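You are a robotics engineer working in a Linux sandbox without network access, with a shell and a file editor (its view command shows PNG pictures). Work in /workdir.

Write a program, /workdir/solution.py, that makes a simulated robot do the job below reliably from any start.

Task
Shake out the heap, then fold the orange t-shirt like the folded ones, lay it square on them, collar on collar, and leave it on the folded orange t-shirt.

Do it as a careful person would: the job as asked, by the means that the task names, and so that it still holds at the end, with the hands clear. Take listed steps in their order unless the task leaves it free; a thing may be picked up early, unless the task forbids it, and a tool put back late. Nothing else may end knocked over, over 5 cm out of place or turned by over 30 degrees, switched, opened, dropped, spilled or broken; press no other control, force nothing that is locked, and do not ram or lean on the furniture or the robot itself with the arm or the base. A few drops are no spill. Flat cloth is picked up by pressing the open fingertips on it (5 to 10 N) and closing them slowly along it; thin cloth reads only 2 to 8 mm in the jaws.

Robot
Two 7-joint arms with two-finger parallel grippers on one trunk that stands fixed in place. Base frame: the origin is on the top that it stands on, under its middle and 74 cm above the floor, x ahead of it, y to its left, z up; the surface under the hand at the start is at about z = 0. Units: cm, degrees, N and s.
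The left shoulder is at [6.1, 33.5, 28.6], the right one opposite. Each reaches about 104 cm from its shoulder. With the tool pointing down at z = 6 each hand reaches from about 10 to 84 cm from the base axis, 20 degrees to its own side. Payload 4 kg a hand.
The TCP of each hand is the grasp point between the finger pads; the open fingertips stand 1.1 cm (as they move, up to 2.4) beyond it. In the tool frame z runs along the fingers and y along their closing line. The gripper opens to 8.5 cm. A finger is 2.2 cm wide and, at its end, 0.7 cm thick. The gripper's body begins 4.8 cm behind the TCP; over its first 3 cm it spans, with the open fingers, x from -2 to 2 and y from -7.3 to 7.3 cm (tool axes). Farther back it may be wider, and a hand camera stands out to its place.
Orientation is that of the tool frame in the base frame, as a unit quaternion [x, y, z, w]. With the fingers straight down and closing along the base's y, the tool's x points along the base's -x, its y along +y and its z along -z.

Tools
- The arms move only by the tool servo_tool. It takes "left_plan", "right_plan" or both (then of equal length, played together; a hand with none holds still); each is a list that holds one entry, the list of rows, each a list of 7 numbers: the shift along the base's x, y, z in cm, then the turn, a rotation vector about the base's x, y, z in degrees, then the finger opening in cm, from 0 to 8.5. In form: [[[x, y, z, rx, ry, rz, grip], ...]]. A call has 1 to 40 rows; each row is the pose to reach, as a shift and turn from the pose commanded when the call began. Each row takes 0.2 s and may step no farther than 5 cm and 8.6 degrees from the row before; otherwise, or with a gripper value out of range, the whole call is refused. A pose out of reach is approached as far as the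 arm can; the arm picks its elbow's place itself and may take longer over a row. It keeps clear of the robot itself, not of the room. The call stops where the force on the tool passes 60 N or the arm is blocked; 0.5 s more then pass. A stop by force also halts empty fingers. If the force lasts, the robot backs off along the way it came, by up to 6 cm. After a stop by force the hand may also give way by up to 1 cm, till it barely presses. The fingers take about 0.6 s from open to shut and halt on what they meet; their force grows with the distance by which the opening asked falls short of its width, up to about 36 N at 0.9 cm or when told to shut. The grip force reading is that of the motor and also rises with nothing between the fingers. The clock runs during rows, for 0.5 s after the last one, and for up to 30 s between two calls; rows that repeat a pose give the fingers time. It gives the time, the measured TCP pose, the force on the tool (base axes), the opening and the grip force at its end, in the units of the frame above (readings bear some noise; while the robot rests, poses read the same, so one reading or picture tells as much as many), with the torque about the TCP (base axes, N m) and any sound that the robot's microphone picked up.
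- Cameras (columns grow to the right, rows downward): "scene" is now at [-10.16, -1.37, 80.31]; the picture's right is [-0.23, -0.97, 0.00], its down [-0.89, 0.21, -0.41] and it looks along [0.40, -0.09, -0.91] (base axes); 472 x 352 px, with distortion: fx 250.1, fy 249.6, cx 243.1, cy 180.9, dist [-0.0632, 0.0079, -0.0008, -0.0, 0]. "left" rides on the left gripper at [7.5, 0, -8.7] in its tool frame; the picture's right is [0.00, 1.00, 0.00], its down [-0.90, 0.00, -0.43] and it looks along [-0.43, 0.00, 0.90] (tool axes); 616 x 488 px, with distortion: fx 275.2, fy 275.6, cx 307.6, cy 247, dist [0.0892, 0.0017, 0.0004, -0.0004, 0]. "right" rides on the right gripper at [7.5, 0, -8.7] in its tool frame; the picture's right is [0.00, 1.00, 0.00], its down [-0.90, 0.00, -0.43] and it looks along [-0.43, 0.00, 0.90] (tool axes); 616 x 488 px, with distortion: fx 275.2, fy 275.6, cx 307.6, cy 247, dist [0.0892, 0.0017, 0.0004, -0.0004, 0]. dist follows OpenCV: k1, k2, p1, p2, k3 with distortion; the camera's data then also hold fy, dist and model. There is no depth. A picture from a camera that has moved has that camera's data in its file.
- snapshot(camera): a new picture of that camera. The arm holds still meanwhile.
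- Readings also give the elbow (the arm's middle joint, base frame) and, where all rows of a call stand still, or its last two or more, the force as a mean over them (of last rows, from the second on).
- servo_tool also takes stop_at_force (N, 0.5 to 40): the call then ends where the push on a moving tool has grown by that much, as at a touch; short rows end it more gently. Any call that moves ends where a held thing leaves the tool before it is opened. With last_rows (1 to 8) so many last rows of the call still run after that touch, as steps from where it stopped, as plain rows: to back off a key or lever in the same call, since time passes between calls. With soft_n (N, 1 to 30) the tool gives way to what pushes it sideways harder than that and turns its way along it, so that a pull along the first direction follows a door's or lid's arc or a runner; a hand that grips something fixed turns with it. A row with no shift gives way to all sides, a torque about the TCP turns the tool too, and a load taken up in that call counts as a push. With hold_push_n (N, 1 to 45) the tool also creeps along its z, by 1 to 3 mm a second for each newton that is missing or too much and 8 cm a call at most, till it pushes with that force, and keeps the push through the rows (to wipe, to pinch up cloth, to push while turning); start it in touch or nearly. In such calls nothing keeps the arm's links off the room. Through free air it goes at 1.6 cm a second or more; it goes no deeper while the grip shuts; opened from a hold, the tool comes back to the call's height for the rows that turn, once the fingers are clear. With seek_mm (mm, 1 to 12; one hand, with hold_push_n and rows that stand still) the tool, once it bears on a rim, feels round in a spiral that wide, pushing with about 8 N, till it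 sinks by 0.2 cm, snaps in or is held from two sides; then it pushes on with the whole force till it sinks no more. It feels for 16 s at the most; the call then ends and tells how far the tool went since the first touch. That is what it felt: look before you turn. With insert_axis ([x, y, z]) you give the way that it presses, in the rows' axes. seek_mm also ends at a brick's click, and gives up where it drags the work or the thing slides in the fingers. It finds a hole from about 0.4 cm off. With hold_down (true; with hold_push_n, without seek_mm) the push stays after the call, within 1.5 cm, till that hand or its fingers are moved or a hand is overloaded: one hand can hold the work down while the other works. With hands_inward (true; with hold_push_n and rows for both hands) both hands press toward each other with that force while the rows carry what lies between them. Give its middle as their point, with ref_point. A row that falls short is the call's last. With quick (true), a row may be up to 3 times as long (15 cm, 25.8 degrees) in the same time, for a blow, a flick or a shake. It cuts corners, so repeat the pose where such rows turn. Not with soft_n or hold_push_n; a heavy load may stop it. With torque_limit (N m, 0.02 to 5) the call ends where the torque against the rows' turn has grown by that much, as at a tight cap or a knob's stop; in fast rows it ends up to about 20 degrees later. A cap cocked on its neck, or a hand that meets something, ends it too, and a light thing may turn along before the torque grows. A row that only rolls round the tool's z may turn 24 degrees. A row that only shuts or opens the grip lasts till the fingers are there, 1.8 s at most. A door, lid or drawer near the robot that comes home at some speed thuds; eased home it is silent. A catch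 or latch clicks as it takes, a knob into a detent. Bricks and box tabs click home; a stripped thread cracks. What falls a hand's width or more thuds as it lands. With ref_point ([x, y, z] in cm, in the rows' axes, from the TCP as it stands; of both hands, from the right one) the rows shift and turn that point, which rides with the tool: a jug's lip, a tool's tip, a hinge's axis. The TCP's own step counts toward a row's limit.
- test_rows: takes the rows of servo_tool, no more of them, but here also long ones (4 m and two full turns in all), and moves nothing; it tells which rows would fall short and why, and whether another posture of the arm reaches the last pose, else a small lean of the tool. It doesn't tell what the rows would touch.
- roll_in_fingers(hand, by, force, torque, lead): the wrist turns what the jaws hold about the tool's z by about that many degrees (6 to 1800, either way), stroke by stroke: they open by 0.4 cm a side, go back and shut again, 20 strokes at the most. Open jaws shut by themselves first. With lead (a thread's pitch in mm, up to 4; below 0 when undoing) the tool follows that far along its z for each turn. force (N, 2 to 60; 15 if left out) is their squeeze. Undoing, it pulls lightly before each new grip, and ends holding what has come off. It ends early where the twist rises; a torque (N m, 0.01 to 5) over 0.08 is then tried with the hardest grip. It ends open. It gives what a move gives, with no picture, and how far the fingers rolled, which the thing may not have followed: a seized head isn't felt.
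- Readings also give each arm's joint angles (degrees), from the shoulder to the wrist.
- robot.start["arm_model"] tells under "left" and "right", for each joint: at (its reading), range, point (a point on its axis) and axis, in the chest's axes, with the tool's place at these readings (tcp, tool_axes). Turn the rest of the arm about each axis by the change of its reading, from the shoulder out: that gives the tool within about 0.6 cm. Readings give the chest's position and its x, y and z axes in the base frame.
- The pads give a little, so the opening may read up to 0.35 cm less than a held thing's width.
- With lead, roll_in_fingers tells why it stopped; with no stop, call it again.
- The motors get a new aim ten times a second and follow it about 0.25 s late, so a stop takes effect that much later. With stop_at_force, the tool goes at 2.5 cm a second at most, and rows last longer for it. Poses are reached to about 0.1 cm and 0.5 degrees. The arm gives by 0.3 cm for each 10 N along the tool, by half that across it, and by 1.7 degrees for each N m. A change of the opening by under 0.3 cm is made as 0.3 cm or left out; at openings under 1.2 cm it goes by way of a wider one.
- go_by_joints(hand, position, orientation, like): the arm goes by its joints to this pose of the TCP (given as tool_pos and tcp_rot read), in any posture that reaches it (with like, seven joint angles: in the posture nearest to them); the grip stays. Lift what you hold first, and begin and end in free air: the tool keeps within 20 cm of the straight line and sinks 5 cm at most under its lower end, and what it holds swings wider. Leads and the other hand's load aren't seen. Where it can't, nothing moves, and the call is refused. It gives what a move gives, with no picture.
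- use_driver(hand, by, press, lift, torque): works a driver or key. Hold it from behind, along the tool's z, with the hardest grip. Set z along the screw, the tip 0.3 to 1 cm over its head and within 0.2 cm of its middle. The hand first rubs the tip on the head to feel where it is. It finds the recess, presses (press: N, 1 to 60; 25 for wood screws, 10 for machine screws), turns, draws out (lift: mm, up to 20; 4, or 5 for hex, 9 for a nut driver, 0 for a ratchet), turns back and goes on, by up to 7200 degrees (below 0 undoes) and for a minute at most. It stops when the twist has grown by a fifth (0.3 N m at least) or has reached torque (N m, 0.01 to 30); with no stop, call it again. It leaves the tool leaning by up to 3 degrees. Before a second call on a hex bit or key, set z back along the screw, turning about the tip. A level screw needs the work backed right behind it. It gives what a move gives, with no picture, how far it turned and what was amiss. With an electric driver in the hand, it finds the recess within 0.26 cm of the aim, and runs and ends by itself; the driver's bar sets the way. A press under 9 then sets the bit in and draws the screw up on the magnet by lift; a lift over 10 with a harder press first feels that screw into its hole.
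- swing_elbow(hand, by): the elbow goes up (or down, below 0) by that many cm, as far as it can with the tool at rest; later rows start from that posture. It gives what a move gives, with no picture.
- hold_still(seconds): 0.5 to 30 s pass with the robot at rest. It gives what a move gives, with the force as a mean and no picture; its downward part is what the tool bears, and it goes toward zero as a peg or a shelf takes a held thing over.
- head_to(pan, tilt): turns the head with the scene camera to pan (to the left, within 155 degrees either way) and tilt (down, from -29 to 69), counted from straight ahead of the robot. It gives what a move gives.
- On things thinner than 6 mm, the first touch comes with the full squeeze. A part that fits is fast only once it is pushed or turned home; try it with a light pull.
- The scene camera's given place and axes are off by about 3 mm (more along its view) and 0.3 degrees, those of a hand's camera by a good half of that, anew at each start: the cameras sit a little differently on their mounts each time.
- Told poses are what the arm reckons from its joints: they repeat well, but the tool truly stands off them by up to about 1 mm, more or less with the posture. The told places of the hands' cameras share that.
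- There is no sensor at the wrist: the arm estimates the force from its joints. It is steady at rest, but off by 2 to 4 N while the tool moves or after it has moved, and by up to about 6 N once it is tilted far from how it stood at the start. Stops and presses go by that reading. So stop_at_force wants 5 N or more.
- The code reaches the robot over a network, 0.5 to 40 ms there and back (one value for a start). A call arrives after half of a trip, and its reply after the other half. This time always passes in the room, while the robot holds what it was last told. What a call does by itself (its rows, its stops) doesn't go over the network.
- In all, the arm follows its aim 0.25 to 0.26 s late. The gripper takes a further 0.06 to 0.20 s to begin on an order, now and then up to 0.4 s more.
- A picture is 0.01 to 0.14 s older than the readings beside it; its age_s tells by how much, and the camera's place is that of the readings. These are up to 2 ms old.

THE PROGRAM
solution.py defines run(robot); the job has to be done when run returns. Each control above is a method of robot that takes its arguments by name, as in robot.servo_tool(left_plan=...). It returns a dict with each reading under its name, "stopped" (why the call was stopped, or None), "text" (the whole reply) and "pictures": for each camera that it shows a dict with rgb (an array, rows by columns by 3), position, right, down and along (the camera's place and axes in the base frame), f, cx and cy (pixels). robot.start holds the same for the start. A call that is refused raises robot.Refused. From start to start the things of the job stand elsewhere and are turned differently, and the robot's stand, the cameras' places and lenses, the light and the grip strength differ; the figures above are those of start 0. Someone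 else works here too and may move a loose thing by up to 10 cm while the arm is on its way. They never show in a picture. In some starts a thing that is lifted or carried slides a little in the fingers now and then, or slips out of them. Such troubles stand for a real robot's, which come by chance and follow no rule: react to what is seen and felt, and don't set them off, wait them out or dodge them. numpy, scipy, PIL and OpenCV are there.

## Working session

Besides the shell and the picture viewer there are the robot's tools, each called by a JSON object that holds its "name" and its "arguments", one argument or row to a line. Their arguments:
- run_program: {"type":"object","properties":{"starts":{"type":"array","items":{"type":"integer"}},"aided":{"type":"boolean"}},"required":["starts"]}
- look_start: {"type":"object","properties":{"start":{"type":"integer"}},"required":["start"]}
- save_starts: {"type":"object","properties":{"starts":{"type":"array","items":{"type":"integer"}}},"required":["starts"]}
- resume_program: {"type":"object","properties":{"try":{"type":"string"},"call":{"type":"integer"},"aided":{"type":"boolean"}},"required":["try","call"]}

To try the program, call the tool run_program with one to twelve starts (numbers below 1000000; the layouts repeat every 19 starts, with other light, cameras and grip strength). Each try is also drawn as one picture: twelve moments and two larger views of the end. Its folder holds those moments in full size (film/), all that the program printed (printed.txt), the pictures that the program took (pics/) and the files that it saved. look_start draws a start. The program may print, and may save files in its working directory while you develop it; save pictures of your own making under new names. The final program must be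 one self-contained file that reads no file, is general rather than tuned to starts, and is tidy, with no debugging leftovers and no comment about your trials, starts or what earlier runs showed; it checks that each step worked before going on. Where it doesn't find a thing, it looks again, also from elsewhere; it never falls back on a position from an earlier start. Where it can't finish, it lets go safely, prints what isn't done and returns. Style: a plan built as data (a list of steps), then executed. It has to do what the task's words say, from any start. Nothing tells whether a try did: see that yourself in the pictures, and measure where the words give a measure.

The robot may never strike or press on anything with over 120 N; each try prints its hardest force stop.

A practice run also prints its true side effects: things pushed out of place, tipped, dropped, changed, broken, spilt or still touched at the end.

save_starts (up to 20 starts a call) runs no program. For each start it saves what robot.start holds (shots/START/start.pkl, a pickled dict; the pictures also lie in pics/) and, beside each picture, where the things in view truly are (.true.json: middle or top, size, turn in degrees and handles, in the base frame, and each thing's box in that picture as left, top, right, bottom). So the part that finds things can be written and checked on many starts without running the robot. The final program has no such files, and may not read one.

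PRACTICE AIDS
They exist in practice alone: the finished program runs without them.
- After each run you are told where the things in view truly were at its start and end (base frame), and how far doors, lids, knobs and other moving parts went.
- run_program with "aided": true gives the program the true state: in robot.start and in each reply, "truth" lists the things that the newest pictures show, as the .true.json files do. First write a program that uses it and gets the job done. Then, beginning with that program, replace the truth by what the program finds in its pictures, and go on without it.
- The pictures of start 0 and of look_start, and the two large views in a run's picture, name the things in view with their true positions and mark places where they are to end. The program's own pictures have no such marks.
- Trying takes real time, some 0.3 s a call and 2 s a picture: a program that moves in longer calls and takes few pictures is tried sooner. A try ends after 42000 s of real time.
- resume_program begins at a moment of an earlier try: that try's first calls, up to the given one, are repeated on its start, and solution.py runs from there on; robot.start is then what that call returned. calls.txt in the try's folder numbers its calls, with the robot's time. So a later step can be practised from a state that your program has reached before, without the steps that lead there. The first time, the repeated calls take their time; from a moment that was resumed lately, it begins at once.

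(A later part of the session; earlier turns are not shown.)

```bash
cd /workdir; sed -n 1,420p dev/sol.py
```

```text
"""Shake out a heaped t-shirt, fold it like those on the pile and lay it square on them.

The shirt is brought into both hands by its sleeves, shaken and laid open, front up. It is then lifted
by its middle and laid down doubled, and at last lifted along one side and laid on the pile in an S,
which turns both sides under. Lengths are in cm.
"""
import time  #D
from collections import namedtuple

import cv2
import numpy as np
from scipy.spatial.transform import Rotation

HANDS = ("left", "right")
SIDE = {"left": 1, "right": -1}
OTHER = {"left": "right", "right": "left"}
AHEAD, LEFT, UP = np.eye(3)
UPPER_ARM, FOREARM = 42.1, 31.4
HAND_LENGTH = 31.0                       # from the wrist to the TCP
WRIST_BEND = 100                         # degrees, with a margin
WRIST_REACH = (29.0, 68.0)               # from the shoulder, with a margin
HAND_CAMERA = np.array([7.5, 0.0, -8.7])
EASY_POSTURE = [0, 0, 0, 90, 0, 90, 0]
GRIP_DEPTH = 2.0                         # from the TCP to where held cloth leaves the fingers
PINCH_GAP = 4.5
DEEP_PINCH_GAP = 6.5                     # makes a pleat so high that all layers of the doubled shirt come up
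ARM_GIVE = 0.05                          # how far a pushed hand stays off its aim, for each newton
EMPTY_GAP = 0.1
JAMMED_GAP = 3.0
DOUBLED_GAP = 0.5                        # the least gap round a fresh pleat of the doubled shirt
SETTLING = 0.08                          # by how much that gap may shrink as the shirt is lifted

# The shirt's pattern: u toward its left sleeve, v toward its collar, from the middle of the print.
HALF_OUTLINE = [(0, 16.3), (4, 17), (8, 19), (9.6, 17.4), (21.7, 12.5), (36.9, 2.9), (30.1, -10.1),
                (25, -9.3), (24, -17), (24, -47)]
STRIPES = [(-22, -17), (-33.5, -28)]     # on the front alone
PRINT_SIZE = (9.5, 2.1)                  # half its width and height
HEM_CORNER = np.array(HALF_OUTLINE[-1])
SLEEVE_TIP = np.array([36.9, 2.9])
SLEEVE_WAY = np.array([0.966, 0.26])     # the way that this corner points
SLEEVE_END = np.array([29.5, 2.0])       # a good hold lies beyond this in both u and v
COLLAR_TOP = 19.0
SIDE_FOLD = 13.75
CROSS_FOLD = -17.3
PILE_HEIGHT = 3.7
FOLD_HEIGHT = 3.0                        # how high a fresh fold stands over the pile
PATTERN_CORNER = np.array([-60.0, -70.0])
PATTERN_SCALE = 4                        # pixels per cm
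BARE, CLOTH, STRIPE, PRINT = range(4)

SHOW = (51, 4, 72)                       # where the hands hold the shirt up before the head
WORK_PLACE = 42.5                        # how far left of the pile's middle the shirt is spread
LONGEST_SPAN = 75
SLEEVE_SPAN = 61                         # the least span of a shirt held by the ends of its sleeves
MAX_ROUNDS = 8
MAX_SECONDS = 700                        # no new round is begun after this time

Pose = namedtuple("Pose", "point rot grip", defaults=(None, None, None))


class Setback(Exception):
    """A step did not work; the plan is gone through afresh from how things are."""


def note(*a):  #D
    print(*[np.round(x, 2).tolist() if isinstance(x, (np.ndarray, float)) else x for x in a], flush=True)  #D


def unit(vector):
    return np.asarray(vector, float) / np.linalg.norm(vector)


def level(vector):
    return np.asarray(vector, float) * (1, 1, 0)


def turned(vector, degrees):
    return Rotation.from_euler("z", degrees, degrees=True).apply(vector)


class Frame(namedtuple("Frame", "origin u v")):
    """A plane in the room, with the axes of the shirt's pattern."""

    def at(self, u, v, up=0.0):
        return self.origin + np.multiply.outer(u, self.u) + np.multiply.outer(v, self.v) + up * UP

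    def grid(self, us, vs):
        return self.at(*np.meshgrid(us, vs))

    def place_of(self, point):
        return np.stack([(point - self.origin) @ self.u, (point - self.origin) @ self.v], -1)


# ---------------------------------------------------------------- seeing

def draw_pattern(half_width=99.0, bottom=-99.0):
    """The flat shirt as a map of BARE, CLOTH, STRIPE and PRINT, cut off at the given folds."""
    outline = np.array(HALF_OUTLINE + [(-u, v) for u, v in HALF_OUTLINE[:0:-1]])
    image = np.zeros((110 * PATTERN_SCALE, 120 * PATTERN_SCALE), np.uint8)
    cv2.fillPoly(image, [np.round((outline - PATTERN_CORNER) * PATTERN_SCALE).astype(np.int32)], CLOTH)
    v, u = np.indices(image.shape) / PATTERN_SCALE + PATTERN_CORNER[::-1, None, None]
    for low, high in STRIPES:
        image[(v > low) & (v < high) & (image > 0)] = STRIPE
    image[(abs(u) < PRINT_SIZE[0]) & (abs(v) < PRINT_SIZE[1])] = PRINT
    image[(abs(u) > half_width) | (v < bottom)] = BARE
    return image


OPEN = draw_pattern()
DOUBLED = draw_pattern(bottom=CROSS_FOLD)
FOLDED = draw_pattern(SIDE_FOLD, CROSS_FOLD)


def pattern_at(pattern, places):
    index = np.round((places - PATTERN_CORNER) * PATTERN_SCALE).astype(int)
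    return pattern[index[..., 1].clip(0, pattern.shape[0] - 1), index[..., 0].clip(0, pattern.shape[1] - 1)]


def hang_length(place):
    """How long the shirt hangs from this place."""
    return np.linalg.norm(np.array(HALF_OUTLINE) - (-abs(place[0]), place[1]), axis=1).max()


def colours(picture, points):
    """What the picture shows at a 2-D array of points in the room; black outside its view."""
    ray = points - picture["position"]
    depth = np.maximum(ray @ picture["along"], 1e-3)
    x, y = ray @ picture["right"] / depth, ray @ picture["down"] / depth
    k1, k2, p1, p2, k3 = picture["dist"]
    r = np.minimum(x * x + y * y, 3)
    gain = 1 + r * (k1 + r * (k2 + r * k3))
    column = (x * gain + 2 * p1 * x * y + p2 * (r + 2 * x * x)) * picture["f"] + picture["cx"]
    row = (y * gain + 2 * p2 * x * y + p1 * (r + 2 * y * y)) * picture["fy"] + picture["cy"]
    column[r >= 3] = -9
    return cv2.remap(picture["rgb"], column.astype(np.float32), row.astype(np.float32),
                     cv2.INTER_LINEAR).astype(np.float32)


def is_orange(rgb):
    red, green, blue = np.moveaxis(rgb + 4, -1, 0)
    return (red > 1.42 * green) & (green > 1.3 * blue) & (red > 60)


def over_pile(pile, points, margin):
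    u, v = np.moveaxis(pile.place_of(points), -1, 0)
    return (abs(u) < SIDE_FOLD + margin) & (v > CROSS_FOLD - margin) & (v < COLLAR_TOP + margin)


def before_pile(pile, picture, points, margin=2.5):
    """Which of the points have the pile behind them, as the picture's camera sees them."""
    ray = points - picture["position"]
    ray = ray / np.minimum(ray[..., 2:], -1e-3)
    return np.any([over_pile(pile, picture["position"] + ray * (z - picture["position"][2]), margin)
                   for z in (0, PILE_HEIGHT)], axis=0)


def evidence(picture, points, pile=None):
    """1 where orange cloth shows, -1 where something else does; 0 if dark, out of view or maybe the pile."""
    rgb = colours(picture, points)
    orange = 1 if pile is None else ~before_pile(pile, picture, points, 1.5)
    return np.where(is_orange(rgb), orange, np.where(rgb[..., 0] > 85, -1, 0)).astype(np.float32)


def window(half, scale):
    return np.stack(np.meshgrid(*(np.arange(-size * scale, size * scale + 1) / scale for size in half)), -1)


def correlate(image, kernel):
    return cv2.matchTemplate(image.astype(np.float32), kernel.astype(np.float32), cv2.TM_CCORR)


def slide(fit, guess, centre, half, slack, turns, scale):
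    """Shift and turn a level frame till its window, centre +- half, has the best score in the map fit(points)."""
    us, vs = np.moveaxis(window(np.add(half, slack), scale), -1, 0)
    best = (guess, -1.0)
    for degrees in turns:
        frame = Frame(guess.at(*centre), turned(guess.u, degrees), turned(guess.v, degrees))
        _, score, _, spot = cv2.minMaxLoc(cv2.GaussianBlur(fit(frame.at(us, vs)), (3, 3), 0))
        if score > best[1]:
            best = (frame._replace(origin=frame.at(*(np.array(spot) / scale - slack - centre))), score)
    return best


def match(picture, pattern, guess, centre, half, slack, turns, pile=None, scale=2):
    """The frame in which a window of the pattern fits, and the share that agrees less that which does not.

    If the pile is given, half of the window may be hidden or lie over it at no cost.
    """
    wanted = np.choose(pattern_at(pattern, window(half, scale) + centre), [-1, 1, -1, 0])
    least = float(abs(wanted).sum()) * (1 if pile is None else 0.5)

    def fit(points):
        seen = evidence(picture, points, pile)
        return correlate(seen, wanted) / np.maximum(correlate(abs(seen), abs(wanted)), least)

    return slide(fit, guess, np.array(centre), half, slack, turns, scale)


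def match_pile(picture, guess, slack, turn):
    rough, _ = match(picture, FOLDED, guess, (0.0, 1.0), (18, 22), slack, range(-turn, turn + 1, 5), scale=1)
    return match(picture, FOLDED, rough, (0.0, 1.0), (18, 22), 2, np.arange(-3.5, 3.6, 0.7), scale=4)


def match_print(picture, guess, slack):
    """The frame that has the dark print in its middle, and how clearly that shows."""
    inside = pattern_at(OPEN, window((12, 4), 4)) == PRINT
    wanted = inside - inside.mean()

    def fit(points):
        red = colours(picture, points)[..., 0]
        dark = np.clip((1 - red / max(1, np.percentile(red, 65)) - 0.1) / 0.25, 0, 1)
        return correlate(dark, wanted / abs(wanted).sum())

    return slide(fit, guess, np.zeros(2), (12, 4), slack, np.arange(-10, 10.1, 1), 4)


def frames_apart(one, other):
    """How far apart two frames put the corners of a folded shirt."""
    corners = np.meshgrid([-SIDE_FOLD, SIDE_FOLD], [CROSS_FOLD, COLLAR_TOP])
    return np.linalg.norm(level(one.at(*corners) - other.at(*corners)), axis=-1).max()


def overhang(picture, pile, margin):
    """The area of orange or white cloth that shows farther than margin beyond the pile's edges."""
    points = pile.at(*np.moveaxis(window((40, 40), 4), -1, 0), FOLD_HEIGHT)
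    rgb = colours(picture, points)
    table = np.median(rgb[over_pile(pile, points, 9) & ~over_pile(pile, points, 3)], axis=0)
    red, _, blue = np.moveaxis(rgb / (table + 1), -1, 0)
    cloth = (is_orange(rgb) | (blue > 1.35) & (blue > 1.2 * red)).astype(np.uint8)
    _, parts = cv2.connectedComponents(cv2.dilate(cloth, np.ones((4, 4))))
    joined = (cloth > 0) & np.isin(parts, parts[over_pile(pile, points, 0) & (cloth > 0)])
    return (joined & ~over_pile(pile, points, margin)).sum() / 16


def creases(picture, shirt):
    """The area of sharp shadow on top of the folded shirt, but for its rim, its print and its collar."""
    u, v = np.moveaxis(window((SIDE_FOLD - 2.5, -CROSS_FOLD - 2.5), 4), -1, 0)
    rgb = colours(picture, shirt.at(u, v))
    printed = (abs(u) < PRINT_SIZE[0] + 2) & (abs(v) < PRINT_SIZE[1] + 1.3)
    plain = cv2.erode(is_orange(rgb).astype(np.uint8), np.ones((5, 5))) * ~printed * (np.hypot(u, v - 18) > 10.5)
    weight = plain.astype(np.float32)
    here, around = (cv2.GaussianBlur(rgb[..., :2].sum(-1) * weight, (0, 0), blur)
                    / (cv2.GaussianBlur(weight, (0, 0), blur) + 1e-4) for blur in (1.6, 8))
    return (plain * (here < 0.89 * around)).sum() / 16


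def loose_cloth(picture, pile, centre, half, scale):
    """The largest stretch of orange beside the pile: its mask, and the table point of each pixel."""
    xs, ys = (np.arange(-size, size, 1 / scale) for size in half)
    points = Frame(level(centre) + 0.5 * UP, AHEAD, LEFT).grid(xs, ys)
    mask = is_orange(colours(picture, points)) & ~before_pile(pile, picture, points)
    mask = cv2.morphologyEx(mask.astype(np.uint8), cv2.MORPH_OPEN, np.ones((scale, scale), np.uint8))
    _, parts = cv2.connectedComponents(cv2.dilate(mask, np.ones((7 * scale, 7 * scale), np.uint8)))
    sizes = np.bincount(parts[mask > 0], minlength=2)
    return mask * (parts == max(1, sizes.argmax())), points


def outer_corner(mask, points, scale, merit, inset):
    """A point just inside that place of the outline which has the highest merit."""
    outlines, _ = cv2.findContours(mask.astype(np.uint8), cv2.RETR_EXTERNAL, cv2.CHAIN_APPROX_NONE)
    outlines = [outline[:, 0] for outline in outlines if cv2.contourArea(outline) > 12 * scale ** 2]
    inside = points[cv2.distanceTransform(mask.astype(np.uint8), cv2.DIST_L2, 5) > inset * scale]
    if not outlines or not len(inside):
        return None
    columns, rows = np.vstack(outlines).T
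    corner = points[rows, columns][merit[rows, columns].argmax()]
    return level(inside[np.linalg.norm(inside - corner, axis=1).argmin()])


def heap_shape(mask, points, scale):
    """The middle of a heap's bulk, and for each pixel how far and slender it sticks out from there."""
    disc = cv2.getStructuringElement(cv2.MORPH_ELLIPSE, (11 * scale + 1,) * 2)
    bulk = cv2.morphologyEx(mask.astype(np.uint8), cv2.MORPH_CLOSE, disc)
    depth = cv2.distanceTransform(bulk, cv2.DIST_L2, 5)
    middle = level(points[depth >= 0.7 * depth.max()].mean(0))
    stoutness = cv2.GaussianBlur(bulk.astype(np.float32), (0, 0), 5 * scale)
    return middle, np.linalg.norm(points - middle, axis=2) - 25 * stoutness


def hanging_tip(pictures, top, pile):
    """The lowest tip of what hangs from top: where the outlines in all the pictures meet."""
    offsets = np.arange(-14.0, 14.1, 0.8)
    x, y = (a.ravel() for a in np.meshgrid(offsets, offsets))
    heights = np.arange(9.0, top[2] - 6, 0.7)
    points = level(top) + np.stack(np.broadcast_arrays(x, y, heights[:, None]), -1)
    votes = np.array([evidence(picture, points, pile) for picture in pictures])
    solid = (votes.min(0) >= 0) & (votes.sum(0) >= 2)
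    runs = np.flatnonzero(np.convolve(solid.sum(1) >= 2, np.ones(8), "valid") == 8)
    if not len(runs):
        return None
    near_tip = slice(runs[0] + 1, runs[0] + 4)
    return level(points[near_tip][solid[near_tip]].mean(0)) + UP * heights[runs[0]]


def sharpened_tip(pictures, tip):
    """Where the rays to the cloth's lowest point cross, in close pictures taken level with the tip."""
    normal, moment = 0.002 * np.eye(3), 0.002 * tip
    for picture in pictures:
        across = unit(np.cross(tip - picture["position"], UP))
        points = Frame(tip, across, UP).grid(np.arange(-10, 10, 0.15), np.arange(-4, 6, 0.15))
        mask = cv2.morphologyEx(is_orange(colours(picture, points)).astype(np.uint8), cv2.MORPH_OPEN, np.ones((3, 3)))
        _, parts = cv2.connectedComponents(mask)
        hanging = points[np.isin(parts, parts[-1][mask[-1] > 0])]
        if len(hanging):
            lowest = hanging[hanging[:, 2].argmin()]
            end = hanging[np.linalg.norm((hanging - lowest) * (1, 1, 2.5), axis=1) < 3]
            ray = unit(level(end.mean(0)) + UP * lowest[2] - picture["position"])
            off_ray = np.eye(3) - np.outer(ray, ray)
            normal, moment = normal + off_ray, moment + off_ray @ picture["position"]
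    return np.linalg.solve(normal, moment)


def ridge_sag(picture, left, right):
    """How far the top of the cloth between the hands sags in the middle."""
    span = np.linalg.norm(right - left)
    shares, depths = np.linspace(0.2, 0.8, 25), np.arange(-6, 30, 0.25)
    seen = is_orange(colours(picture, Frame(left, unit(right - left), -UP).grid(shares * span, depths)))
    solid = cv2.erode(seen.astype(np.uint8), np.ones((5, 1), np.uint8)) > 0
    tops = np.where(solid.any(0), depths[solid.argmax(0)] - 0.5, depths[-1])
    return float(np.percentile(tops / (4 * shares * (1 - shares)), 35))


def flap_places(ends, span, side, along, depth):
    """The pattern's places on one of the two flaps that hang from the line between the held ends."""
    line = (ends[1] - ends[0]) / span
    down = side * unit([-line[1], line[0]])
    return ends[0] + along[..., None] * line + depth[..., None] * down


def hanging_look(ends, span, side, along, depth):
    """Where a shirt so held shows orange, with the given side's flap nearer to the camera."""
    near, far = (pattern_at(OPEN, flap_places(ends, span, k, along, depth)) for k in (side, -side))
    kinds = np.where(near != BARE, near, far)
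    front_shows = (near != BARE) == (side < 0)
    return (kinds != BARE) & ~((kinds == STRIPE) & front_shows)


def read_hold(picture, pile, left, right, sag, expected):
    """Which places of the pattern the two hands hold, and how well that explains the picture."""
    span = np.linalg.norm(right - left)
    along, depth = np.meshgrid(np.arange(-14, span + 14, 1.25), np.arange(0, 70, 1.25))
    droop = sag * np.maximum(0, 4 * along / span * (1 - along / span)) * np.maximum(0, 1 - depth / 35)
    points = Frame(left, unit(right - left), -UP).at(along, depth + droop)
    seen = is_orange(colours(picture, points))
    counts = ~(before_pile(pile, picture, points) & seen)
    along, depth, seen = along[counts], depth[counts], seen[counts]

    def surprise(ends):
        return sum(min(30, np.linalg.norm(end - expected[h])) for h, end in zip(HANDS, ends) if h in expected)

    def merit(ends, side):
        drawn = hanging_look(ends, span, side, along, depth)
        slack = np.linalg.norm(ends[1] - ends[0]) - span - 2
        doubt = min(surprise(ends), 22 + surprise(ends * (-1, 1))) if expected else 12 * (ends[0, 0] < ends[1, 0])
        return (drawn & seen).sum() / max(1, (drawn | seen).sum()) - 0.0006 * slack ** 2 - 0.0015 * doubt

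    def refined(score, ends, side):
        for step in (3, 1.5, 0.75):
            for _ in range(5):
                tries = [ends + step * way.reshape(2, 2) for way in np.vstack([np.eye(4), -np.eye(4)])]
                scores = [merit(other, side) for other in tries]
                if max(scores) <= score:
                    break
                score, ends = max(scores), tries[np.argmax(scores)]
        return score, ends, side

    marks = [(22.5, -45.5), (12, -45.5), (34, 2), (30, -8), (20, 11), (7.5, 17), (22, -25)]
    marks += [(-u, v) for u, v in marks]
    pairs = [np.array([a, b], float) for a in marks for b in marks]
    seeds = [(merit(ends, side), ends, side) for ends in pairs for side in (1, -1)
             if -8 < np.linalg.norm(ends[1] - ends[0]) - span < 14]
    if not seeds:
        return {}, 0.0
    seeds.sort(key=lambda seed: -seed[0])
    fits = [refined(*seed) for seed in seeds[:8]]
    note("fits", [(round(float(f[0]), 2), f[1].round().astype(int).tolist(), f[2]) for f in sorted(fits, key=lambda f: -f[0])[:5]])  #D
    score, ends, _ = max(fits, key=lambda fit: fit[0])
    return dict(zip(HANDS, ends)), score


# ---------------------------------------------------------------- moving

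def fingertip(gap):
    """How far the fingertips stand beyond the TCP."""
    return float(np.interp(gap, [0, 2, 4, 6, 8.5], [2.4, 2.33, 2.14, 1.8, 1.1]))


def tool_rotation(jaws, fingers):
    jaws = unit(jaws - fingers * (jaws @ fingers))
    return Rotation.from_matrix(np.stack([np.cross(jaws, fingers), jaws, fingers], 1))


def wrist_bend(wrist, fingers):
    """The angle between forearm and fingers, the wrist being there from the shoulder and the elbow up."""
    reach, line = np.linalg.norm(wrist), unit(wrist)
    angle = np.arccos(np.clip((reach ** 2 + FOREARM ** 2 - UPPER_ARM ** 2) / (2 * reach * FOREARM), -1, 1))
    forearm = line * np.cos(angle) + unit(line * line[2] - UP) * np.sin(angle)
    return np.degrees(np.arccos(np.clip(forearm @ fingers, -1, 1)))


class Arms:
    """Moves both hands through lists of poses and watches what they hold."""

    def __init__(self, robot):
        self.robot = robot
        self.state = robot.start
        self.shoulder = {h: np.array([6.05, 33.5 * SIDE[h], 28.6]) for h in HANDS}
        self.pose = {h: self.measured(h, 8.5) for h in HANDS}
        self.holding = set()
        self.t0 = time.time()  #D

    def measured(self, hand, grip):
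        return Pose(np.array(self.state[hand + "_tool_pos"]), Rotation.from_quat(self.state[hand + "_tcp_rot"]), grip)

    def tip(self, hand):
        pose = self.pose[hand]
        return pose.point + pose.rot.apply(UP) * GRIP_DEPTH

    def span(self):
        return np.linalg.norm(self.tip("left") - self.tip("right"))
```

```bash
cd /workdir; sed -n 420,760p dev/sol.py
```

```text
        return np.linalg.norm(self.tip("left") - self.tip("right"))

    def gap(self, hand):
        return self.state[hand + "_finger_gap"]

    def push(self, hand):
        return self.state[hand + "_contact_force"][2]

    def status(self):
        return f"{self.state['time_s']:.0f} s, jaws at {self.gap('left'):.2f} and {self.gap('right'):.2f} cm"

    def picture(self, camera):
        reply = self.robot.snapshot(camera=camera)
        self.log("snap " + camera, reply, True)  #D
        picture = dict(reply["pictures"][camera])
        picture.update({key: np.array(picture[key]) for key in ("position", "right", "down", "along")})
        return picture

    def log(self, tag, s, short=False):  #D
        t = [t for t in s.get("truth") or [] if "work" in t["name"]]  #D
        print(f"[{time.time() - self.t0:.0f}s sim {s.get('time_s', '')}] {tag} {(s.get('stopped') or '')[:100]}", *([] if short else [f"\n   {h[0]} {np.round(s[h + '_tool_pos'], 1).tolist()} F{s[h + '_contact_force']} gap {s[h + '_finger_gap']} q{np.round(s[h + '_joint angles']).astype(int).tolist()}" for h in HANDS]), *([f"T {t[0]['own_corners']} {t[0]['neck']} {t[0].get('lies_open')}"] if t and short else []), flush=True)  #D

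    def aim(self, hand, point, fingers=-UP, camera=None, grip=None, most_roll=180):
        """The pose at point whose fingers are as near to the given direction as the wrist allows."""
        line = point - self.shoulder[hand]
        far, fingers = np.linalg.norm(line), unit(fingers)
        least, most = (np.arccos(np.clip((far ** 2 + HAND_LENGTH ** 2 - reach ** 2) / (2 * far * HAND_LENGTH), -1, 1))
                       for reach in WRIST_REACH)
        across = unit(fingers - line * (fingers @ line) / far ** 2)
        for angle in np.linspace(np.clip(np.arccos(fingers @ line / far), least, most), least, 60):
            fingers = unit(line) * np.cos(angle) + across * np.sin(angle)
            if wrist_bend(line - HAND_LENGTH * fingers, fingers) < WRIST_BEND:
                break
        easy = level(line - HAND_LENGTH * fingers)
        roll = 0 if camera is None else np.degrees(np.arctan2(np.cross(easy, camera)[2], easy @ camera))
        facing = turned(easy, np.clip(roll, -most_roll, most_roll))
        return Pose(point, tool_rotation(np.cross(facing, UP), fingers), grip)

    def bearing(self, hand, point, fingers, camera=None):
        """The like pose that has the held cloth at point."""
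        pose = self.aim(hand, point - unit(fingers) * GRIP_DEPTH, fingers, camera, most_roll=120)
        return pose._replace(point=point - pose.rot.apply(UP) * GRIP_DEPTH)

    def flat_rotation(self, hand, point, camera):
        """A rotation with both fingertips level at point, the camera as near as may be to that side."""
        options = []
        for turn in range(-90, 91, 10):
            facing = turned(unit(level(camera)), turn)
            for lean in range(-44, 45, 4):
                fingers = facing * np.sin(np.radians(lean)) - UP * np.cos(np.radians(lean))
                reach = [np.linalg.norm(point + UP * z - HAND_LENGTH * fingers - self.shoulder[hand]) for z in (2, 10)]
                strain = max(0, WRIST_REACH[0] - 1 - min(reach)) + max(0, max(reach) - WRIST_REACH[1] - 1)
                options.append((abs(turn) + 1.5 * abs(lean) + 100 * strain, facing, fingers))
        _, facing, fingers = min(options, key=lambda option: option[0])
        return tool_rotation(np.cross(facing, UP), fingers)

    def move(self, *ways, pace=4.8, turn=8.4):
        """Go through the ways, each a dict of Poses by hand; it may set its own "pace" or "rows"."""
        hands = [h for h in HANDS if any(h in way for way in ways)]
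        rows = [{h: self.pose[h] for h in hands}]
        for way in ways:
            old = rows[-1]
            new = {h: Pose(*(a if b is None else b for a, b in zip(old[h], way.get(h, Pose())))) for h in hands}
            spin = {h: (new[h].rot * old[h].rot.inv()).as_rotvec() for h in hands}
            length = max(np.linalg.norm(new[h].point - old[h].point) for h in hands)
            angle = max(np.degrees(np.linalg.norm(spin[h])) for h in hands)
            count = int(np.ceil(max(way.get("rows", 1), length / way.get("pace", pace), angle / turn)))
            rows += [{h: Pose(old[h].point + (new[h].point - old[h].point) * share,
                              Rotation.from_rotvec(spin[h] * share) * old[h].rot, new[h].grip) for h in hands}
                     for share in np.arange(1, count + 1) / count]
        for first in range(1, len(rows), 40):
            self.play(rows[first:first + 40], quick=pace > 4.8 or turn > 8.4)

    def play(self, rows, quick, restarts=3):
        """Run the rows; go on from the nearest one if a hand lags, or if loose cloth fell off a finger."""
        plans = {h + "_plan": [[[*map(float, row[h].point - self.pose[h].point),
                                 *map(float, (row[h].rot * self.pose[h].rot.inv()).as_rotvec(degrees=True)),
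                                 float(row[h].grip)] for row in rows]] for h in rows[0]}
        t = self.robot.test_rows(**plans)["text"]  #D
        if "short" in t: print("TEST", t[:400])  #D
        self.state = self.robot.servo_tool(quick=quick, **plans)
        self.log(f"{len(rows)} rows", self.state)  #D
        miss = 0.0
        for hand, goal in rows[-1].items():
            reached = self.measured(hand, goal.grip)
            off = np.linalg.norm(reached.point - goal.point)
            leeway = 1 + ARM_GIVE * max(0, self.push(hand))
            there = off < leeway and (reached.rot * goal.rot.inv()).magnitude() < 0.06 * leeway
            self.pose[hand] = goal if there and not self.state["stopped"] else reached
            miss = max(miss, off)
            if goal.grip > 1:
                self.holding.discard(hand)
        lost = {h for h in self.holding if self.gap(h) < EMPTY_GAP}
        self.holding -= lost
        if lost:
            raise Setback("the shirt slipped out of the fingers")
        last = np.argmin([sum(np.linalg.norm(row[h].point - self.pose[h].point) for h in row) for row in rows])
        if self.state["stopped"]:
            if "left the tool" not in self.state["stopped"] or not restarts:
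                raise Setback(self.state["stopped"])
            self.play(rows[last:], True, restarts - 1)
        elif miss > 4:
            if last == len(rows) - 1:
                raise Setback("a hand did not get to its place")
            self.play(rows[last + 1:], True, restarts)

    def swift(self, *ways):
        self.move(*ways, pace=9, turn=15)

    def carry(self, *ways):
        self.move(*ways, pace=7, turn=12)

    def wait(self, seconds):
        self.state = self.robot.hold_still(seconds=seconds)

    def unwind(self, hand, pose):
        """Take the hand to the pose with all its joints near the middle of their ranges."""
        try:
            self.state = self.robot.go_by_joints(hand=hand, position=pose.point.tolist(),
                                                 orientation=pose.rot.as_quat().tolist(), like=EASY_POSTURE)
            self.log("joints", self.state)  #D
            self.pose[hand] = self.measured(hand, self.pose[hand].grip)
        except self.robot.Refused:
            print("REFUSED")  #D
            self.swift({hand: pose})

    def ease(self, hand):
        """Unwind the arm where it stands, if its shoulder has drifted far round."""
        if np.abs(self.state[hand + "_joint angles"][:3]).max() > 125:
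            self.unwind(hand, self.pose[hand])

    def risen(self, hand, height, grip):
        """The pose at this height over the hand's place, with its wrist at ease."""
        point, rot, _ = self.pose[hand]
        outward = unit(level(point - self.shoulder[hand]))
        return self.aim(hand, level(point) + UP * height, 0.3 * outward - UP, np.cross(UP, rot.apply(LEFT)), grip)

    def overhead(self, hand, target, height):
        """The pose that puts this hand's camera over the target."""
        camera = unit(unit(level(target - self.shoulder[hand])) + AHEAD)
        fingers = 0.18 * camera - UP
        rot = self.aim(hand, level(target) + UP * (height - 9) - camera * 6, fingers, camera).rot
        return self.aim(hand, level(target) + UP * height - rot.apply(HAND_CAMERA), fingers, camera, 8.5)

    def hover(self, hand, point, camera, height=20):
        """The pose before point from which the hand looks at it and then goes to pinch there."""
        rot = self.flat_rotation(hand, point, camera)
        fingers = rot.apply(UP)
        return self.aim(hand, point + fingers * height / fingers[2], fingers, np.cross(UP, rot.apply(LEFT)), PINCH_GAP)

    def pinch(self, spots, *approach, opening=PINCH_GAP, forces=(8,), least=EMPTY_GAP):
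        """Press the open fingertips on the cloth and close them along it; spots: point and camera side.

        A hand that got too little, or did not close, spreads its pleat out again and tries the next force.
        """
        rots = {h: self.flat_rotation(h, *spots[h]) for h in spots}
        sunk = {h: 0.03 * (forces[0] - 6) for h in spots}

        def touch(gap, up=0.0, **extra):
            return {**extra, **{h: Pose(spots[h][0] - rot.apply([0, 0, fingertip(gap)])
                                        + UP * (up - sunk[h] + abs(rot.apply(AHEAD)[2])), rot, gap)
                                for h, rot in rots.items()}}

        free = {h: self.push(h) for h in spots}
        gaps = np.linspace(opening, 0, round(opening / 1.4) + 1)
        ways = [*approach, touch(opening, 7), touch(opening, 2, rows=1), touch(opening, pace=1.05)]
        for force in forces:
            self.swift(*ways)
            for _ in range(6):
                lacking = {h: force + free[h] - self.push(h) for h in rots}
                note("push", {h: round(force - lacking[h], 1) for h in rots}, sunk)  #D
                amiss = [h for h in rots if not -6 < lacking[h] < 3]
                if not amiss:
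                    break
                for hand in amiss:
                    sunk[hand] += np.clip(lacking[hand] * 0.04, -1, 0.3)
                self.move(touch(opening))
            self.move(*map(touch, gaps[1:]))
            rots = {h: rot for h, rot in rots.items() if not least < self.gap(h) < JAMMED_GAP}
            if not rots:
                break
            ways = [touch(gap) for gap in gaps[-2::-1]]
        return self.took(*spots)

    def took(self, *hands):
        full = {h for h in hands if EMPTY_GAP < self.gap(h) < JAMMED_GAP}
        self.holding |= full
        return full == set(hands)

    def letting_go(self, hands, shift, gap=PINCH_GAP, start=None):
        """The ways that open these hands where they are and then draw them off the cloth."""
        start = start or self.pose
        return [{"rows": 3, **{h: Pose(grip=gap) for h in hands}},
                {"pace": 4.8, **{h: Pose(start[h].point + shift) for h in hands}}]


# ---------------------------------------------------------------- the job

class Job:
    """The steps of the job and what they hand on to each other."""

    def __init__(self, robot):
        self.arms = Arms(robot)
        self.pile = None                 # the frame of the pile's top shirt
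        self.shirt = None                # the frame of the shirt while it lies spread
        self.hold = {}                   # the places of the pattern that the hands hold
        self.cameras = {}                # the sides on which the hands' cameras ride while they carry it

    def beside_pile(self, x, offset):
        """The table point at this x that lies by offset to the left of the pile's middle line."""
        point = self.pile.at(offset, 0.0)
        return level(point + self.pile.v * (x - point[0]) / self.pile.v[0])

    def pair(self, x, y, z, span, lean=0.6, cameras=None, **extra):
        """Both hands side by side, span apart, their fingers leaning ahead."""
        way = dict(extra)
        for hand, side in SIDE.items():
            point = np.array([x, y + side * span / 2, z], float)
            point[2] = max(z, 2.5 + PILE_HEIGHT * over_pile(self.pile, point, 5))
            inward = 0.35 - 0.014 * max(0, side * point[1] - 42)
            way[hand] = self.arms.bearing(hand, point, AHEAD * lean - LEFT * side * inward - UP,
                                          cameras and cameras[hand])
        return way

    def make_ready(self):
        """Leave the shirt in one hand at most, and bring the free hands up to where they see the table."""
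        arms = self.arms
        arms.holding = set(sorted(h for h in arms.holding if arms.gap(h) > EMPTY_GAP)[:1])
        for hand in sorted(set(HANDS) - arms.holding):
            if arms.pose[hand].grip < 8.5 or arms.pose[hand].point[2] < 20:
                arms.swift(*arms.letting_go([hand], UP * max(0, 24 - arms.pose[hand].point[2])), {hand: Pose(grip=8.5)})
            arms.unwind(hand, arms.overhead(hand, np.array([44, 48.0 * SIDE[hand], 0]), 55))
        for hand in list(arms.holding):
            point = arms.pose[hand].point
            arms.carry({hand: Pose(point + UP * max(0, 25 - point[2]))})
            arms.unwind(hand, arms.aim(hand, np.array([42, point[1], 45]), 0.3 * AHEAD - UP))

    def find_pile(self):
        arms = self.arms
        if self.pile is not None:
            return
        anywhere = Frame(np.array([42, 0, PILE_HEIGHT]), LEFT, -AHEAD)
        for camera, pan in (("scene", 0), ("scene", -30), ("scene", 30), ("right", 30), ("left", 30)):
            arms.robot.head_to(pan=pan, tilt=58)
            pile, score = match_pile(arms.picture(camera), anywhere, 55, 30)
            note("pile", pile.origin, float(np.degrees(np.arctan2(-pile.u[0], pile.u[1]))), score)  #D
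            if score > 0.75:
                break
        else:
            raise Setback("the pile is not in sight")
        arms.swift({"right": arms.overhead("right", pile.at(0.0, 1.0), 58)})
        self.pile = pile
        self.track_pile(arms.picture("right"), 0)
        arms.robot.head_to(pan=8, tilt=41)

    def track_pile(self, picture, least):
        """Follow the pile if the picture shows that it has moved by more than least."""
        pile, score = match_pile(picture, self.pile, 13, 15)
        note("pile", pile.origin, float(np.degrees(np.arctan2(-pile.u[0], pile.u[1]))), score, frames_apart(pile, self.pile))  #D
        if score > 0.7 and frames_apart(pile, self.pile) > least:
            self.pile = pile

    def find_shirt(self):
        """The middle of the shirt where it lies beside the pile, or None."""
        best, most = None, 60
        for camera in (*HANDS, "scene"):
            mask, points = loose_cloth(self.arms.picture(camera), self.pile, np.array([35.0, 0, 0]), (42, 110), 1)
            if mask.sum() > most:
                best, most = level(points[mask > 0].mean(0)), mask.sum()
        return best

    def find_loose_end(self, hand, middle, inset):
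        """A point on the end that sticks out farthest from the heap, seen twice alike from above."""
        arms, spot, post = self.arms, None, middle
        for height in (55, 46, 46, 46):
            line = level(post - arms.shoulder[hand])
            post = post + unit(line) * max(0, 27 - np.linalg.norm(line))
            arms.swift({hand: arms.overhead(hand, post, height), OTHER[hand]: self.aside(OTHER[hand])})
            mask, points = loose_cloth(arms.picture(hand), self.pile, middle, (40, 45), 4)
            if not mask.any():
                return None
            middle, merit = heap_shape(mask, points, 4)
            before, spot = spot, outer_corner(mask, points, 4, merit + 0.1 * SIDE[hand] * points[..., 1], inset)
            note("edge", middle, spot)  #D
            if spot is None or before is not None and np.linalg.norm(spot - before) < 3:
                break
            post = (middle + spot) / 2
        return spot

    def take_edge(self):
        arms = self.arms
        for attempt in range(5):
            if arms.holding:
                return
            middle = self.find_shirt()
            if middle is None and not self.hold:
                raise Setback("the shirt is not in sight")
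            hand = "left" if middle is None or middle[1] > -10 else "right"
            if middle is None:
                spot = self.pile.at(10.0 - 5 * attempt, 12.0 - attempt, 0.8)
            else:
                spot = self.find_loose_end(hand, middle, 2 + 0.3 * attempt)
            if spot is not None:
                camera = spot - arms.shoulder[hand]
                self.hold = {hand: SLEEVE_TIP * (SIDE[hand], 1)}
                if arms.pinch({hand: (spot + 0.2 * UP, camera)},
                              {hand: arms.hover(hand, spot, camera, 19), OTHER[hand]: self.aside(OTHER[hand])}):
                    return
                arms.swift({hand: arms.hover(hand, spot, camera, 19)})
            arms.swift({hand: self.aside(hand)})
        raise Setback("the shirt could not be pinched")

    def handy_side(self, hand, point, axis):
        """That end of the axis on which the hand's camera rides with less of a roll of the wrist."""
        return axis * (1 if axis @ (point - self.arms.shoulder[hand]) > 0 else -1)

    def aside(self, hand):
        return self.arms.aim(hand, np.array([42, 42.0 * SIDE[hand], 42]), AHEAD * 0.4 - UP, grip=8.5)

    def take_lowest(self, holder):
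        """Hang the shirt from one hand, take its lowest tip with the other and spread it out."""
        arms, taker, side = self.arms, OTHER[holder], SIDE[holder]
        own, beyond = (self.beside_pile(42, offset * side)[1] * side for offset in (27, -38))
        foot = np.array([42, side * (np.clip(own, 8, 34) if own + beyond < 24 else min(beyond, 8)), 0])
        line = level(foot - arms.shoulder[holder])
        foot, toward = foot + unit(line) * max(0, 44 - np.linalg.norm(line)), LEFT * side

        def viewing(tip, back, aside=0.0):
            return arms.aim(taker, tip + UP * 6 - toward * back + AHEAD * aside, toward - 0.15 * UP, -toward, 8.5)

        def reaching(tip, back):
            fingers = unit(toward + UP * np.clip((tip[2] - 17) / 28, -0.15, 0.4))
            return arms.aim(taker, tip + UP * 1.4 - fingers * back, fingers, -toward, 8.5)

        def hanging(height):
            return arms.aim(holder, foot + UP * height, unit(line) + UP * (height - 100) / 25)

        start, height, tip = arms.pose[holder].point, 95, foot + UP * 21
        for hand in HANDS:
            if arms.pose[hand].point[2] > 25:
                arms.ease(hand)
```

```bash
cd /workdir; sed -n 760,1059p dev/sol.py
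```

```text
                arms.ease(hand)
        ways = [{holder: hanging(height), taker: viewing(tip, 19, 17)}]
        if start[2] < 30:
            ways[:0] = [{holder: Pose(start + UP * 7)},
                        {holder: arms.aim(holder, foot + UP * 36, [0.3, 0, -1]), taker: viewing(tip + UP * 5, 32, 17)}]
        for _ in range(6):
            arms.carry(*ways)
            arms.wait(1.6)
            pictures = [arms.picture(taker)]
            tip = hanging_tip([*pictures, arms.picture("scene")], arms.tip(holder), self.pile)
            note("tip", tip)  #D
            if tip is None or tip[2] > 28:
                height = max(45, height - (20 if tip is None else tip[2] - 20))
                ways = [{holder: hanging(height), taker: viewing(foot + UP * 20, 19, 17)}]
                continue
            if tip[2] < 17:
                arms.swift({taker: viewing(foot + UP * max(tip[2], 13), 19, 17)})
                pictures = [arms.picture(taker)]
            ways = [{taker: viewing(foot + UP * max(tip[2], 13), 19, 17)}]
            arms.swift({taker: viewing(level(tip + foot) / 2 + UP * max(tip[2], 13), 16)})
            pictures.append(arms.picture(taker))
            tip = hanging_tip([*pictures, arms.picture("scene")], arms.tip(holder), self.pile)
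            note("tip", tip)  #D
            if tip is None:
                continue
            tip = sharpened_tip(pictures, tip)
            note("tip", tip)  #D
            arms.move({taker: reaching(tip, 11)}, {taker: reaching(tip, -0.3)}, {}, {taker: Pose(grip=0), "rows": 3})
            if arms.took(taker):
                break
            ways[:0] = [{taker: reaching(tip, 15)}]
        else:
            raise Setback("the hanging shirt could not be gripped")
        length = arms.span()
        arms.carry(self.pair(*SHOW, min(length - 2, LONGEST_SPAN), 1.2), {})
        self.look_at_hold(min(length + 3, LONGEST_SPAN))

    def look_at_hold(self, widest):
        """Draw the shirt taut between the hands and read from its look where they hold it."""
        arms = self.arms
        for tries_left in (3, 2, 1, 0):
            picture = arms.picture("scene")
            sag, span = ridge_sag(picture, arms.tip("left"), arms.tip("right")), arms.span()
            note("sag", sag, span)  #D
            if sag < 0.08 * span or span > widest - 1 or not tries_left:
                break
            slack = 8 * sag ** 2 / (3 * span)
            arms.move(self.pair(*SHOW, min(span + np.clip(slack, 1, 8), widest), 1.2, rows=2), {})
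        self.track_pile(picture, 4)
        hold, score = read_hold(picture, self.pile, arms.tip("left"), arms.tip("right"), sag, self.hold)
        note("hold", hold, score)  #D
        self.hold = hold if score > 0.7 else {}

    def at_sleeve(self, hand):
        u, v = self.hold[hand]
        return u * SIDE[hand] > 19 and v > -8

    def at_sleeve_tips(self, leeway):
        """Whether both sleeves are held so far out and up that the shirt hangs smooth."""
        return (bool(self.hold) and self.arms.span() > SLEEVE_SPAN - 1.5 * leeway
                and all(np.all(self.hold[h] * (SIDE[h], 1) > SLEEVE_END - leeway) for h in HANDS))

    def hang_of(self, places):
        """How far from the left hand and how deep these places of the pattern hang."""
        line = unit(self.hold["right"] - self.hold["left"])
        return (places - self.hold["left"]) @ line, abs((places - self.hold["left"]) @ [-line[1], line[0]])

    def next_regrip(self):
        """The hand whose own sleeve hangs lowest, clear of the hem, and can be taken next; or None."""
        for hand in self.hold:
            place = SLEEVE_TIP * (SIDE[hand], 1)
            _, depths = self.hang_of(np.array([place, place * (-1, 1), HEM_CORNER, HEM_CORNER * (-1, 1)]))
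            if not self.at_sleeve(hand) and depths[0] > max(depths[1:]) + 6:
                return hand
        return None

    def regrip(self, hand):
        """Trail the shirt on the table so that this hand's sleeve lies bare, and take it by its tip."""
        arms, place, way = self.arms, SLEEVE_TIP * (SIDE[hand], 1), SLEEVE_WAY * (SIDE[hand], 1)
        along, depth = self.hang_of(place)
        span = arms.span()
        along *= span / np.linalg.norm(self.hold["left"] - self.hold["right"])
        y = min(self.beside_pile(42, WORK_PLACE)[1], arms.shoulder[hand][1] + 79 - span / 2 + along)
        spot = np.array([47, y + span / 2 - along, 0])
        arms.move(self.pair(spot[0] + 24, y, depth + 13, span, 1.2, pace=6.5),
                  self.pair(spot[0] + 7, y, depth + 1, span, 0.8),
                  self.pair(spot[0] - 27, y, max(7, depth - 27), span, 0.1),
                  self.pair(spot[0] - 29, y, 8, span, 0), pace=5.5, turn=10)
        camera = spot - arms.shoulder[hand]
        arms.swift(*arms.letting_go([hand], UP * 9, 6), {hand: arms.hover(hand, spot, camera, 26)})
        arms.ease(hand)

        line = unit(self.hold["right"] - self.hold["left"])
        down = unit(place - self.hold["left"] - line * ((place - self.hold["left"]) @ line))
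        outward = unit(AHEAD * (way @ down + 0.3) - LEFT * (way @ line))
        across = np.cross(outward, UP)
        for height in (30, 26):
            mask, points = loose_cloth(arms.picture(hand), self.pile, spot, (16, 16), 4)
            corner = outer_corner(mask, points, 4, points @ outward, 1.8)
            note("corner", corner, "expected", spot, outward)  #D
            if corner is not None and arms.pinch({hand: (corner, self.handy_side(hand, corner, across))}):
                break
            arms.swift({hand: arms.hover(hand, spot, camera, height)})
        else:
            raise Setback("the sleeve could not be pinched")
        self.hold[hand] = place - 2.5 * way
        length = np.linalg.norm(self.hold["left"] - self.hold["right"])
        span = min(arms.span(), 0.88 * length)
        arms.carry({hand: Pose(arms.pose[hand].point + UP * 8)},
                   self.pair(42, y * 0.6, 40, 0.85 * span, 0.4), self.pair(*SHOW, span, 1.2), {})
        self.look_at_hold(length if self.at_sleeve(OTHER[hand]) else 0.88 * length)

    def take_sleeves(self):
        """Change the hold, hand by hand, till each hand has the end of its own sleeve."""
        arms, kept = self.arms, None
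        for attempt in range(10):
            if len(arms.holding) == 1:
                newest = OTHER[min(arms.holding)]
                self.hold.pop(newest, None)
                self.take_lowest(OTHER[newest])
            else:
                newest, kept = self.next_regrip(), None
                self.regrip(newest)
            if self.at_sleeve_tips(leeway=attempt / 3):
                return
            if not self.next_regrip():
                merits = {h: hang_length(place) + 20 * self.at_sleeve(h) for h, place in self.hold.items()}
                outermost = max(merits, key=merits.get, default=newest)
                kept = outermost if outermost != kept else newest
                arms.carry(*arms.letting_go([OTHER[kept]], LEFT * SIDE[kept] * -8, 8.5))
        raise Setback("the sleeves were not found")

    def shake(self):
        span = self.arms.span()
        up, down = (self.pair(x, 4, z, span - 3, 1.2, rows=1) for x, z in ((54, 81), (48, 70)))
        self.arms.move(*[up, {}, down, {}] * 2, self.pair(*SHOW, span, 1.2, rows=3), pace=14, turn=20)
        self.arms.picture("scene")  #D

    def lay_open(self):
        arms = self.arms
        span = arms.span() - 1
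        y = max(self.beside_pile(x, WORK_PLACE)[1] for x in (35, 52))
        arms.move(self.pair(61, y, 62, span, 1.2), self.pair(70, y, 55, span, 1.2, pace=3.5),
                  self.pair(62, y, 42, span, 1.0), self.pair(20.5, y, 5, span, 0.1), pace=5.5, turn=10)
        self.shirt = Frame(level(arms.tip("left") + arms.tip("right")) / 2 + 0.2 * UP, LEFT, -AHEAD)

    def take_middle(self):
        arms = self.arms
        places = {h: np.array([22.0 * SIDE[h], CROSS_FOLD + 0.7]) for h in HANDS}
        spots = {h: level(self.shirt.at(*places[h])) for h in HANDS}
        self.cameras = {h: self.handy_side(h, spots[h] - LEFT * 8, LEFT) for h in HANDS}
        arms.swift(*arms.letting_go(HANDS, UP * 4, 6), {h: arms.risen(h, 20, PINCH_GAP) for h in HANDS})
        for hand in HANDS:
            arms.unwind(hand, arms.hover(hand, spots[hand], self.cameras[hand], 24))
        arms.picture("scene")  #D
        for hand in HANDS:
            picture, place = arms.picture(hand), places[hand]
            frame, rough = match(picture, OPEN, self.shirt, place - (0, 7), (9, 13), 12, range(-18, 19, 3), self.pile)
            frame, score = match(picture, OPEN, frame, place - (SIDE[hand], 2), (5, 7), 2, range(-6, 7, 2), self.pile, 4)
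            spots[hand] = level(frame.at(*place))
            note("middle", hand, spots[hand], score, rough)  #D
            if rough < 0.72 or score < 0.82:
                raise Setback("the shirt does not lie open")
        across = unit(spots["left"] - spots["right"])
        if not arms.pinch({h: (spots[h], across * self.cameras[h][1]) for h in HANDS}):
            raise Setback("the shirt's sides could not be pinched")
        self.hold = places

    def lay_doubled(self):
        """Lay the shirt so that its left side fold lies on the bare table, within reach of both hands."""
        arms = self.arms
        middle, width = (arms.tip("left") + arms.tip("right")) / 2, 2 * self.hold["left"][0]
        span = np.clip(arms.span() - 0.5, 0.96 * width, 0.99 * width)
        y = min(self.beside_pile(38, 40)[1], 20)
        if y < self.beside_pile(38, 28)[1]:
            y = min(self.beside_pile(x, -21.5)[1] for x in (28, 50))
        y -= SIDE_FOLD
        x = min(55, self.pile.at(0.0, CROSS_FOLD)[0] + 4)

        def line(x, y, z, lean, **extra):
            return self.pair(x, y, z, span, lean, self.cameras, **extra)

        arms.move({h: Pose(arms.pose[h].point + UP * 6) for h in HANDS}, line(middle[0] - 4, middle[1], 45, 0, pace=7),
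                  line(x - 24, y, 45, 0), line(x - 34.5, y, 37, 0, pace=3), line(x, y, 2.5, -0.4), pace=5, turn=10)
        self.shirt = Frame(np.array([x + CROSS_FOLD, y, 0.3]), LEFT, -AHEAD)

    def take_side(self):
        arms = self.arms
        first, second = HANDS if self.shirt.origin[1] > self.pile.origin[1] else HANDS[::-1]
        near = "left" if self.pile.origin[1] < 3 else "right"
        self.hold = {near: np.array([SIDE_FOLD, 7.0]), OTHER[near]: np.array([SIDE_FOLD, -13.8])}
        arms.swift(*arms.letting_go(HANDS, UP * 5 + AHEAD, 3.5),
                   {h: arms.risen(h, 22, 8.5) for h in HANDS})
        arms.unwind(second, arms.overhead(second, self.pile.at(4.0 * SIDE[second], 1.0), 56))
        arms.unwind(first, arms.overhead(first, self.shirt.at(4.0 * SIDE[first], 1.0), 56))
        arms.picture("scene")  #D
        self.track_pile(arms.picture(second), 2)
        picture = arms.picture(first)
        printed, clear = match_print(picture, self.shirt._replace(origin=level(self.shirt.origin) + UP), 6)
        frame, score = match(picture, DOUBLED, self.shirt._replace(origin=level(printed.origin) + 0.6 * UP),
                             (3.0, 1.0), (15, 22), (0, 3), np.arange(-7, 7.1, 0.7), self.pile, 4)
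        note("doubled", frame.origin, frame.u, "expected", self.shirt.origin, score, "print", frame.place_of(printed.origin), printed.u, clear, frames_apart(frame, printed))  #D
        if score < 0.8 or clear < 0.15 or frames_apart(frame, printed) > 2.5:
            raise Setback("the shirt does not lie doubled")
        self.shirt = frame
        spots = {h: (level(frame.at(*self.hold[h])) + 0.1 * UP, -frame.v) for h in HANDS}
        arms.swift(*({h: arms.hover(h, *spots[h], 14)} for h in (first, second)))
        if not arms.pinch(spots, opening=DEEP_PINCH_GAP, forces=(14, 15, 15), least=DOUBLED_GAP):
            raise Setback("the doubled shirt could not be pinched")

    def lay_on_pile(self):
        """Lower the hanging shirt across the pile and back, so that both its sides end up underneath."""
        arms, pile = self.arms, self.pile

        def bearing(hand, point, leans):
            """Fingers that lean across the held line twist it least; what the lean takes up is let down."""
            poses = [arms.bearing(hand, point, -UP - pile.u * lean * SIDE[hand], -pile.v) for lean in leans]
            twists = np.abs([pose.rot.apply(AHEAD)[2] for pose in poses])
            best = np.argmin(twists + 0.1 * np.array(leans))
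            taken_up = 1.2 * twists[best] - 0.5 * poses[best].rot.apply(UP) @ pile.u
            return poses[best]._replace(point=poses[best].point - UP * taken_up)

        def line(u, v, up, leans=(0.65, 0.8, 1, 1.25, 1.5, 1.8), taut=0.975):
            return {h: bearing(h, pile.at(u, v + self.hold[h][1] * taut, up), leans) for h in HANDS}

        clear = {h: arms.bearing(h, self.shirt.at(*self.hold[h] * (1, 0.975), 30), -UP - LEFT * 0.4 * SIDE[h], AHEAD)
                 for h in HANDS}
        arms.move({h: Pose(arms.pose[h].point + UP * 6) for h in HANDS}, clear, line(9.4, 1.25, 52))
        if arms.gap(max(HANDS, key=lambda h: self.hold[h][1])) < DOUBLED_GAP - SETTLING:
            raise Setback("the lower half of the shirt is not in the fingers")
        arms.wait(1.5)
        arms.picture("scene")  #D
        arms.move(line(-17.6, 1.25, 25), line(11.2, 0.35, 1.5, [0.2], 1))
        arms.picture("scene")  #D
        arms.swift(*arms.letting_go(HANDS, UP * 9 + pile.u * 3, 4))

    def check(self):
        """See from above that the shirt lies smooth and square on the pile with nothing sticking out."""
        arms, pile = self.arms, self.pile
        arms.swift({h: self.aside(h) for h in HANDS})
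        arms.unwind("right", arms.overhead("right", pile.at(0.0, 1.0), 58))
        picture = arms.picture("right")
        arms.picture("scene")  #D
        printed, clear = match_print(picture, pile._replace(origin=pile.origin + UP), 6)
        note("check", pile.place_of(printed.origin), printed.u, pile.u, clear, frames_apart(pile, printed), [overhang(picture, pile, m) for m in (1, 1.5, 2, 2.5)])  #D
        if clear < 0.15 or frames_apart(pile, printed) > 3:
            raise Setback("the shirt does not lie square on the pile")
        if overhang(picture, pile, 1.5) > 1.5:
            raise Setback("the shirt sticks out over the pile")
        note("creases", creases(picture, printed))  #D
        if creases(picture, printed) > 2:
            raise Setback("the shirt is creased")

    def let_go(self):
        """Put down what is still held beside the pile and take the hands away."""
        arms = self.arms
        for _ in range(3):
            try:
                self.make_ready()
                for hand in list(arms.holding):
                    spot = self.beside_pile(40, WORK_PLACE)
                    arms.carry({hand: arms.aim(hand, spot + UP * 75)}, {hand: arms.aim(hand, spot + UP * 14)})
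                    arms.carry(*arms.letting_go([hand], UP * 20, 8.5))
                return
            except Setback as setback:
                print("while letting go:", setback)


PLAN = [
    ("free the hands", Job.make_ready),
    ("find the pile", Job.find_pile),
    ("take the shirt by its edge", Job.take_edge),
    ("take it by both sleeves", Job.take_sleeves),
    ("shake it out", Job.shake),
    ("lay it open", Job.lay_open),
    ("take it by its middle", Job.take_middle),
    ("lay it down doubled", Job.lay_doubled),
    ("take it along one side", Job.take_side),
    ("fold it onto the pile", Job.lay_on_pile),
    ("check it", Job.check),
]


def run(robot):
    job = Job(robot)
    for _ in range(MAX_ROUNDS):
        for done, (name, step) in enumerate(PLAN):
            print(f"{job.arms.status()}: {name}")
            try:
                step(job)
            except (Setback, robot.Refused) as setback:
                print(f"{job.arms.status()}: could not {name}: {setback}")
                break
        else:
            print("the shirt lies folded on the pile")
            return
        if job.arms.state["time_s"] > MAX_SECONDS:
            break
    job.let_go()
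    print("not done:", "; ".join(name for name, _ in PLAN[done:]))
```

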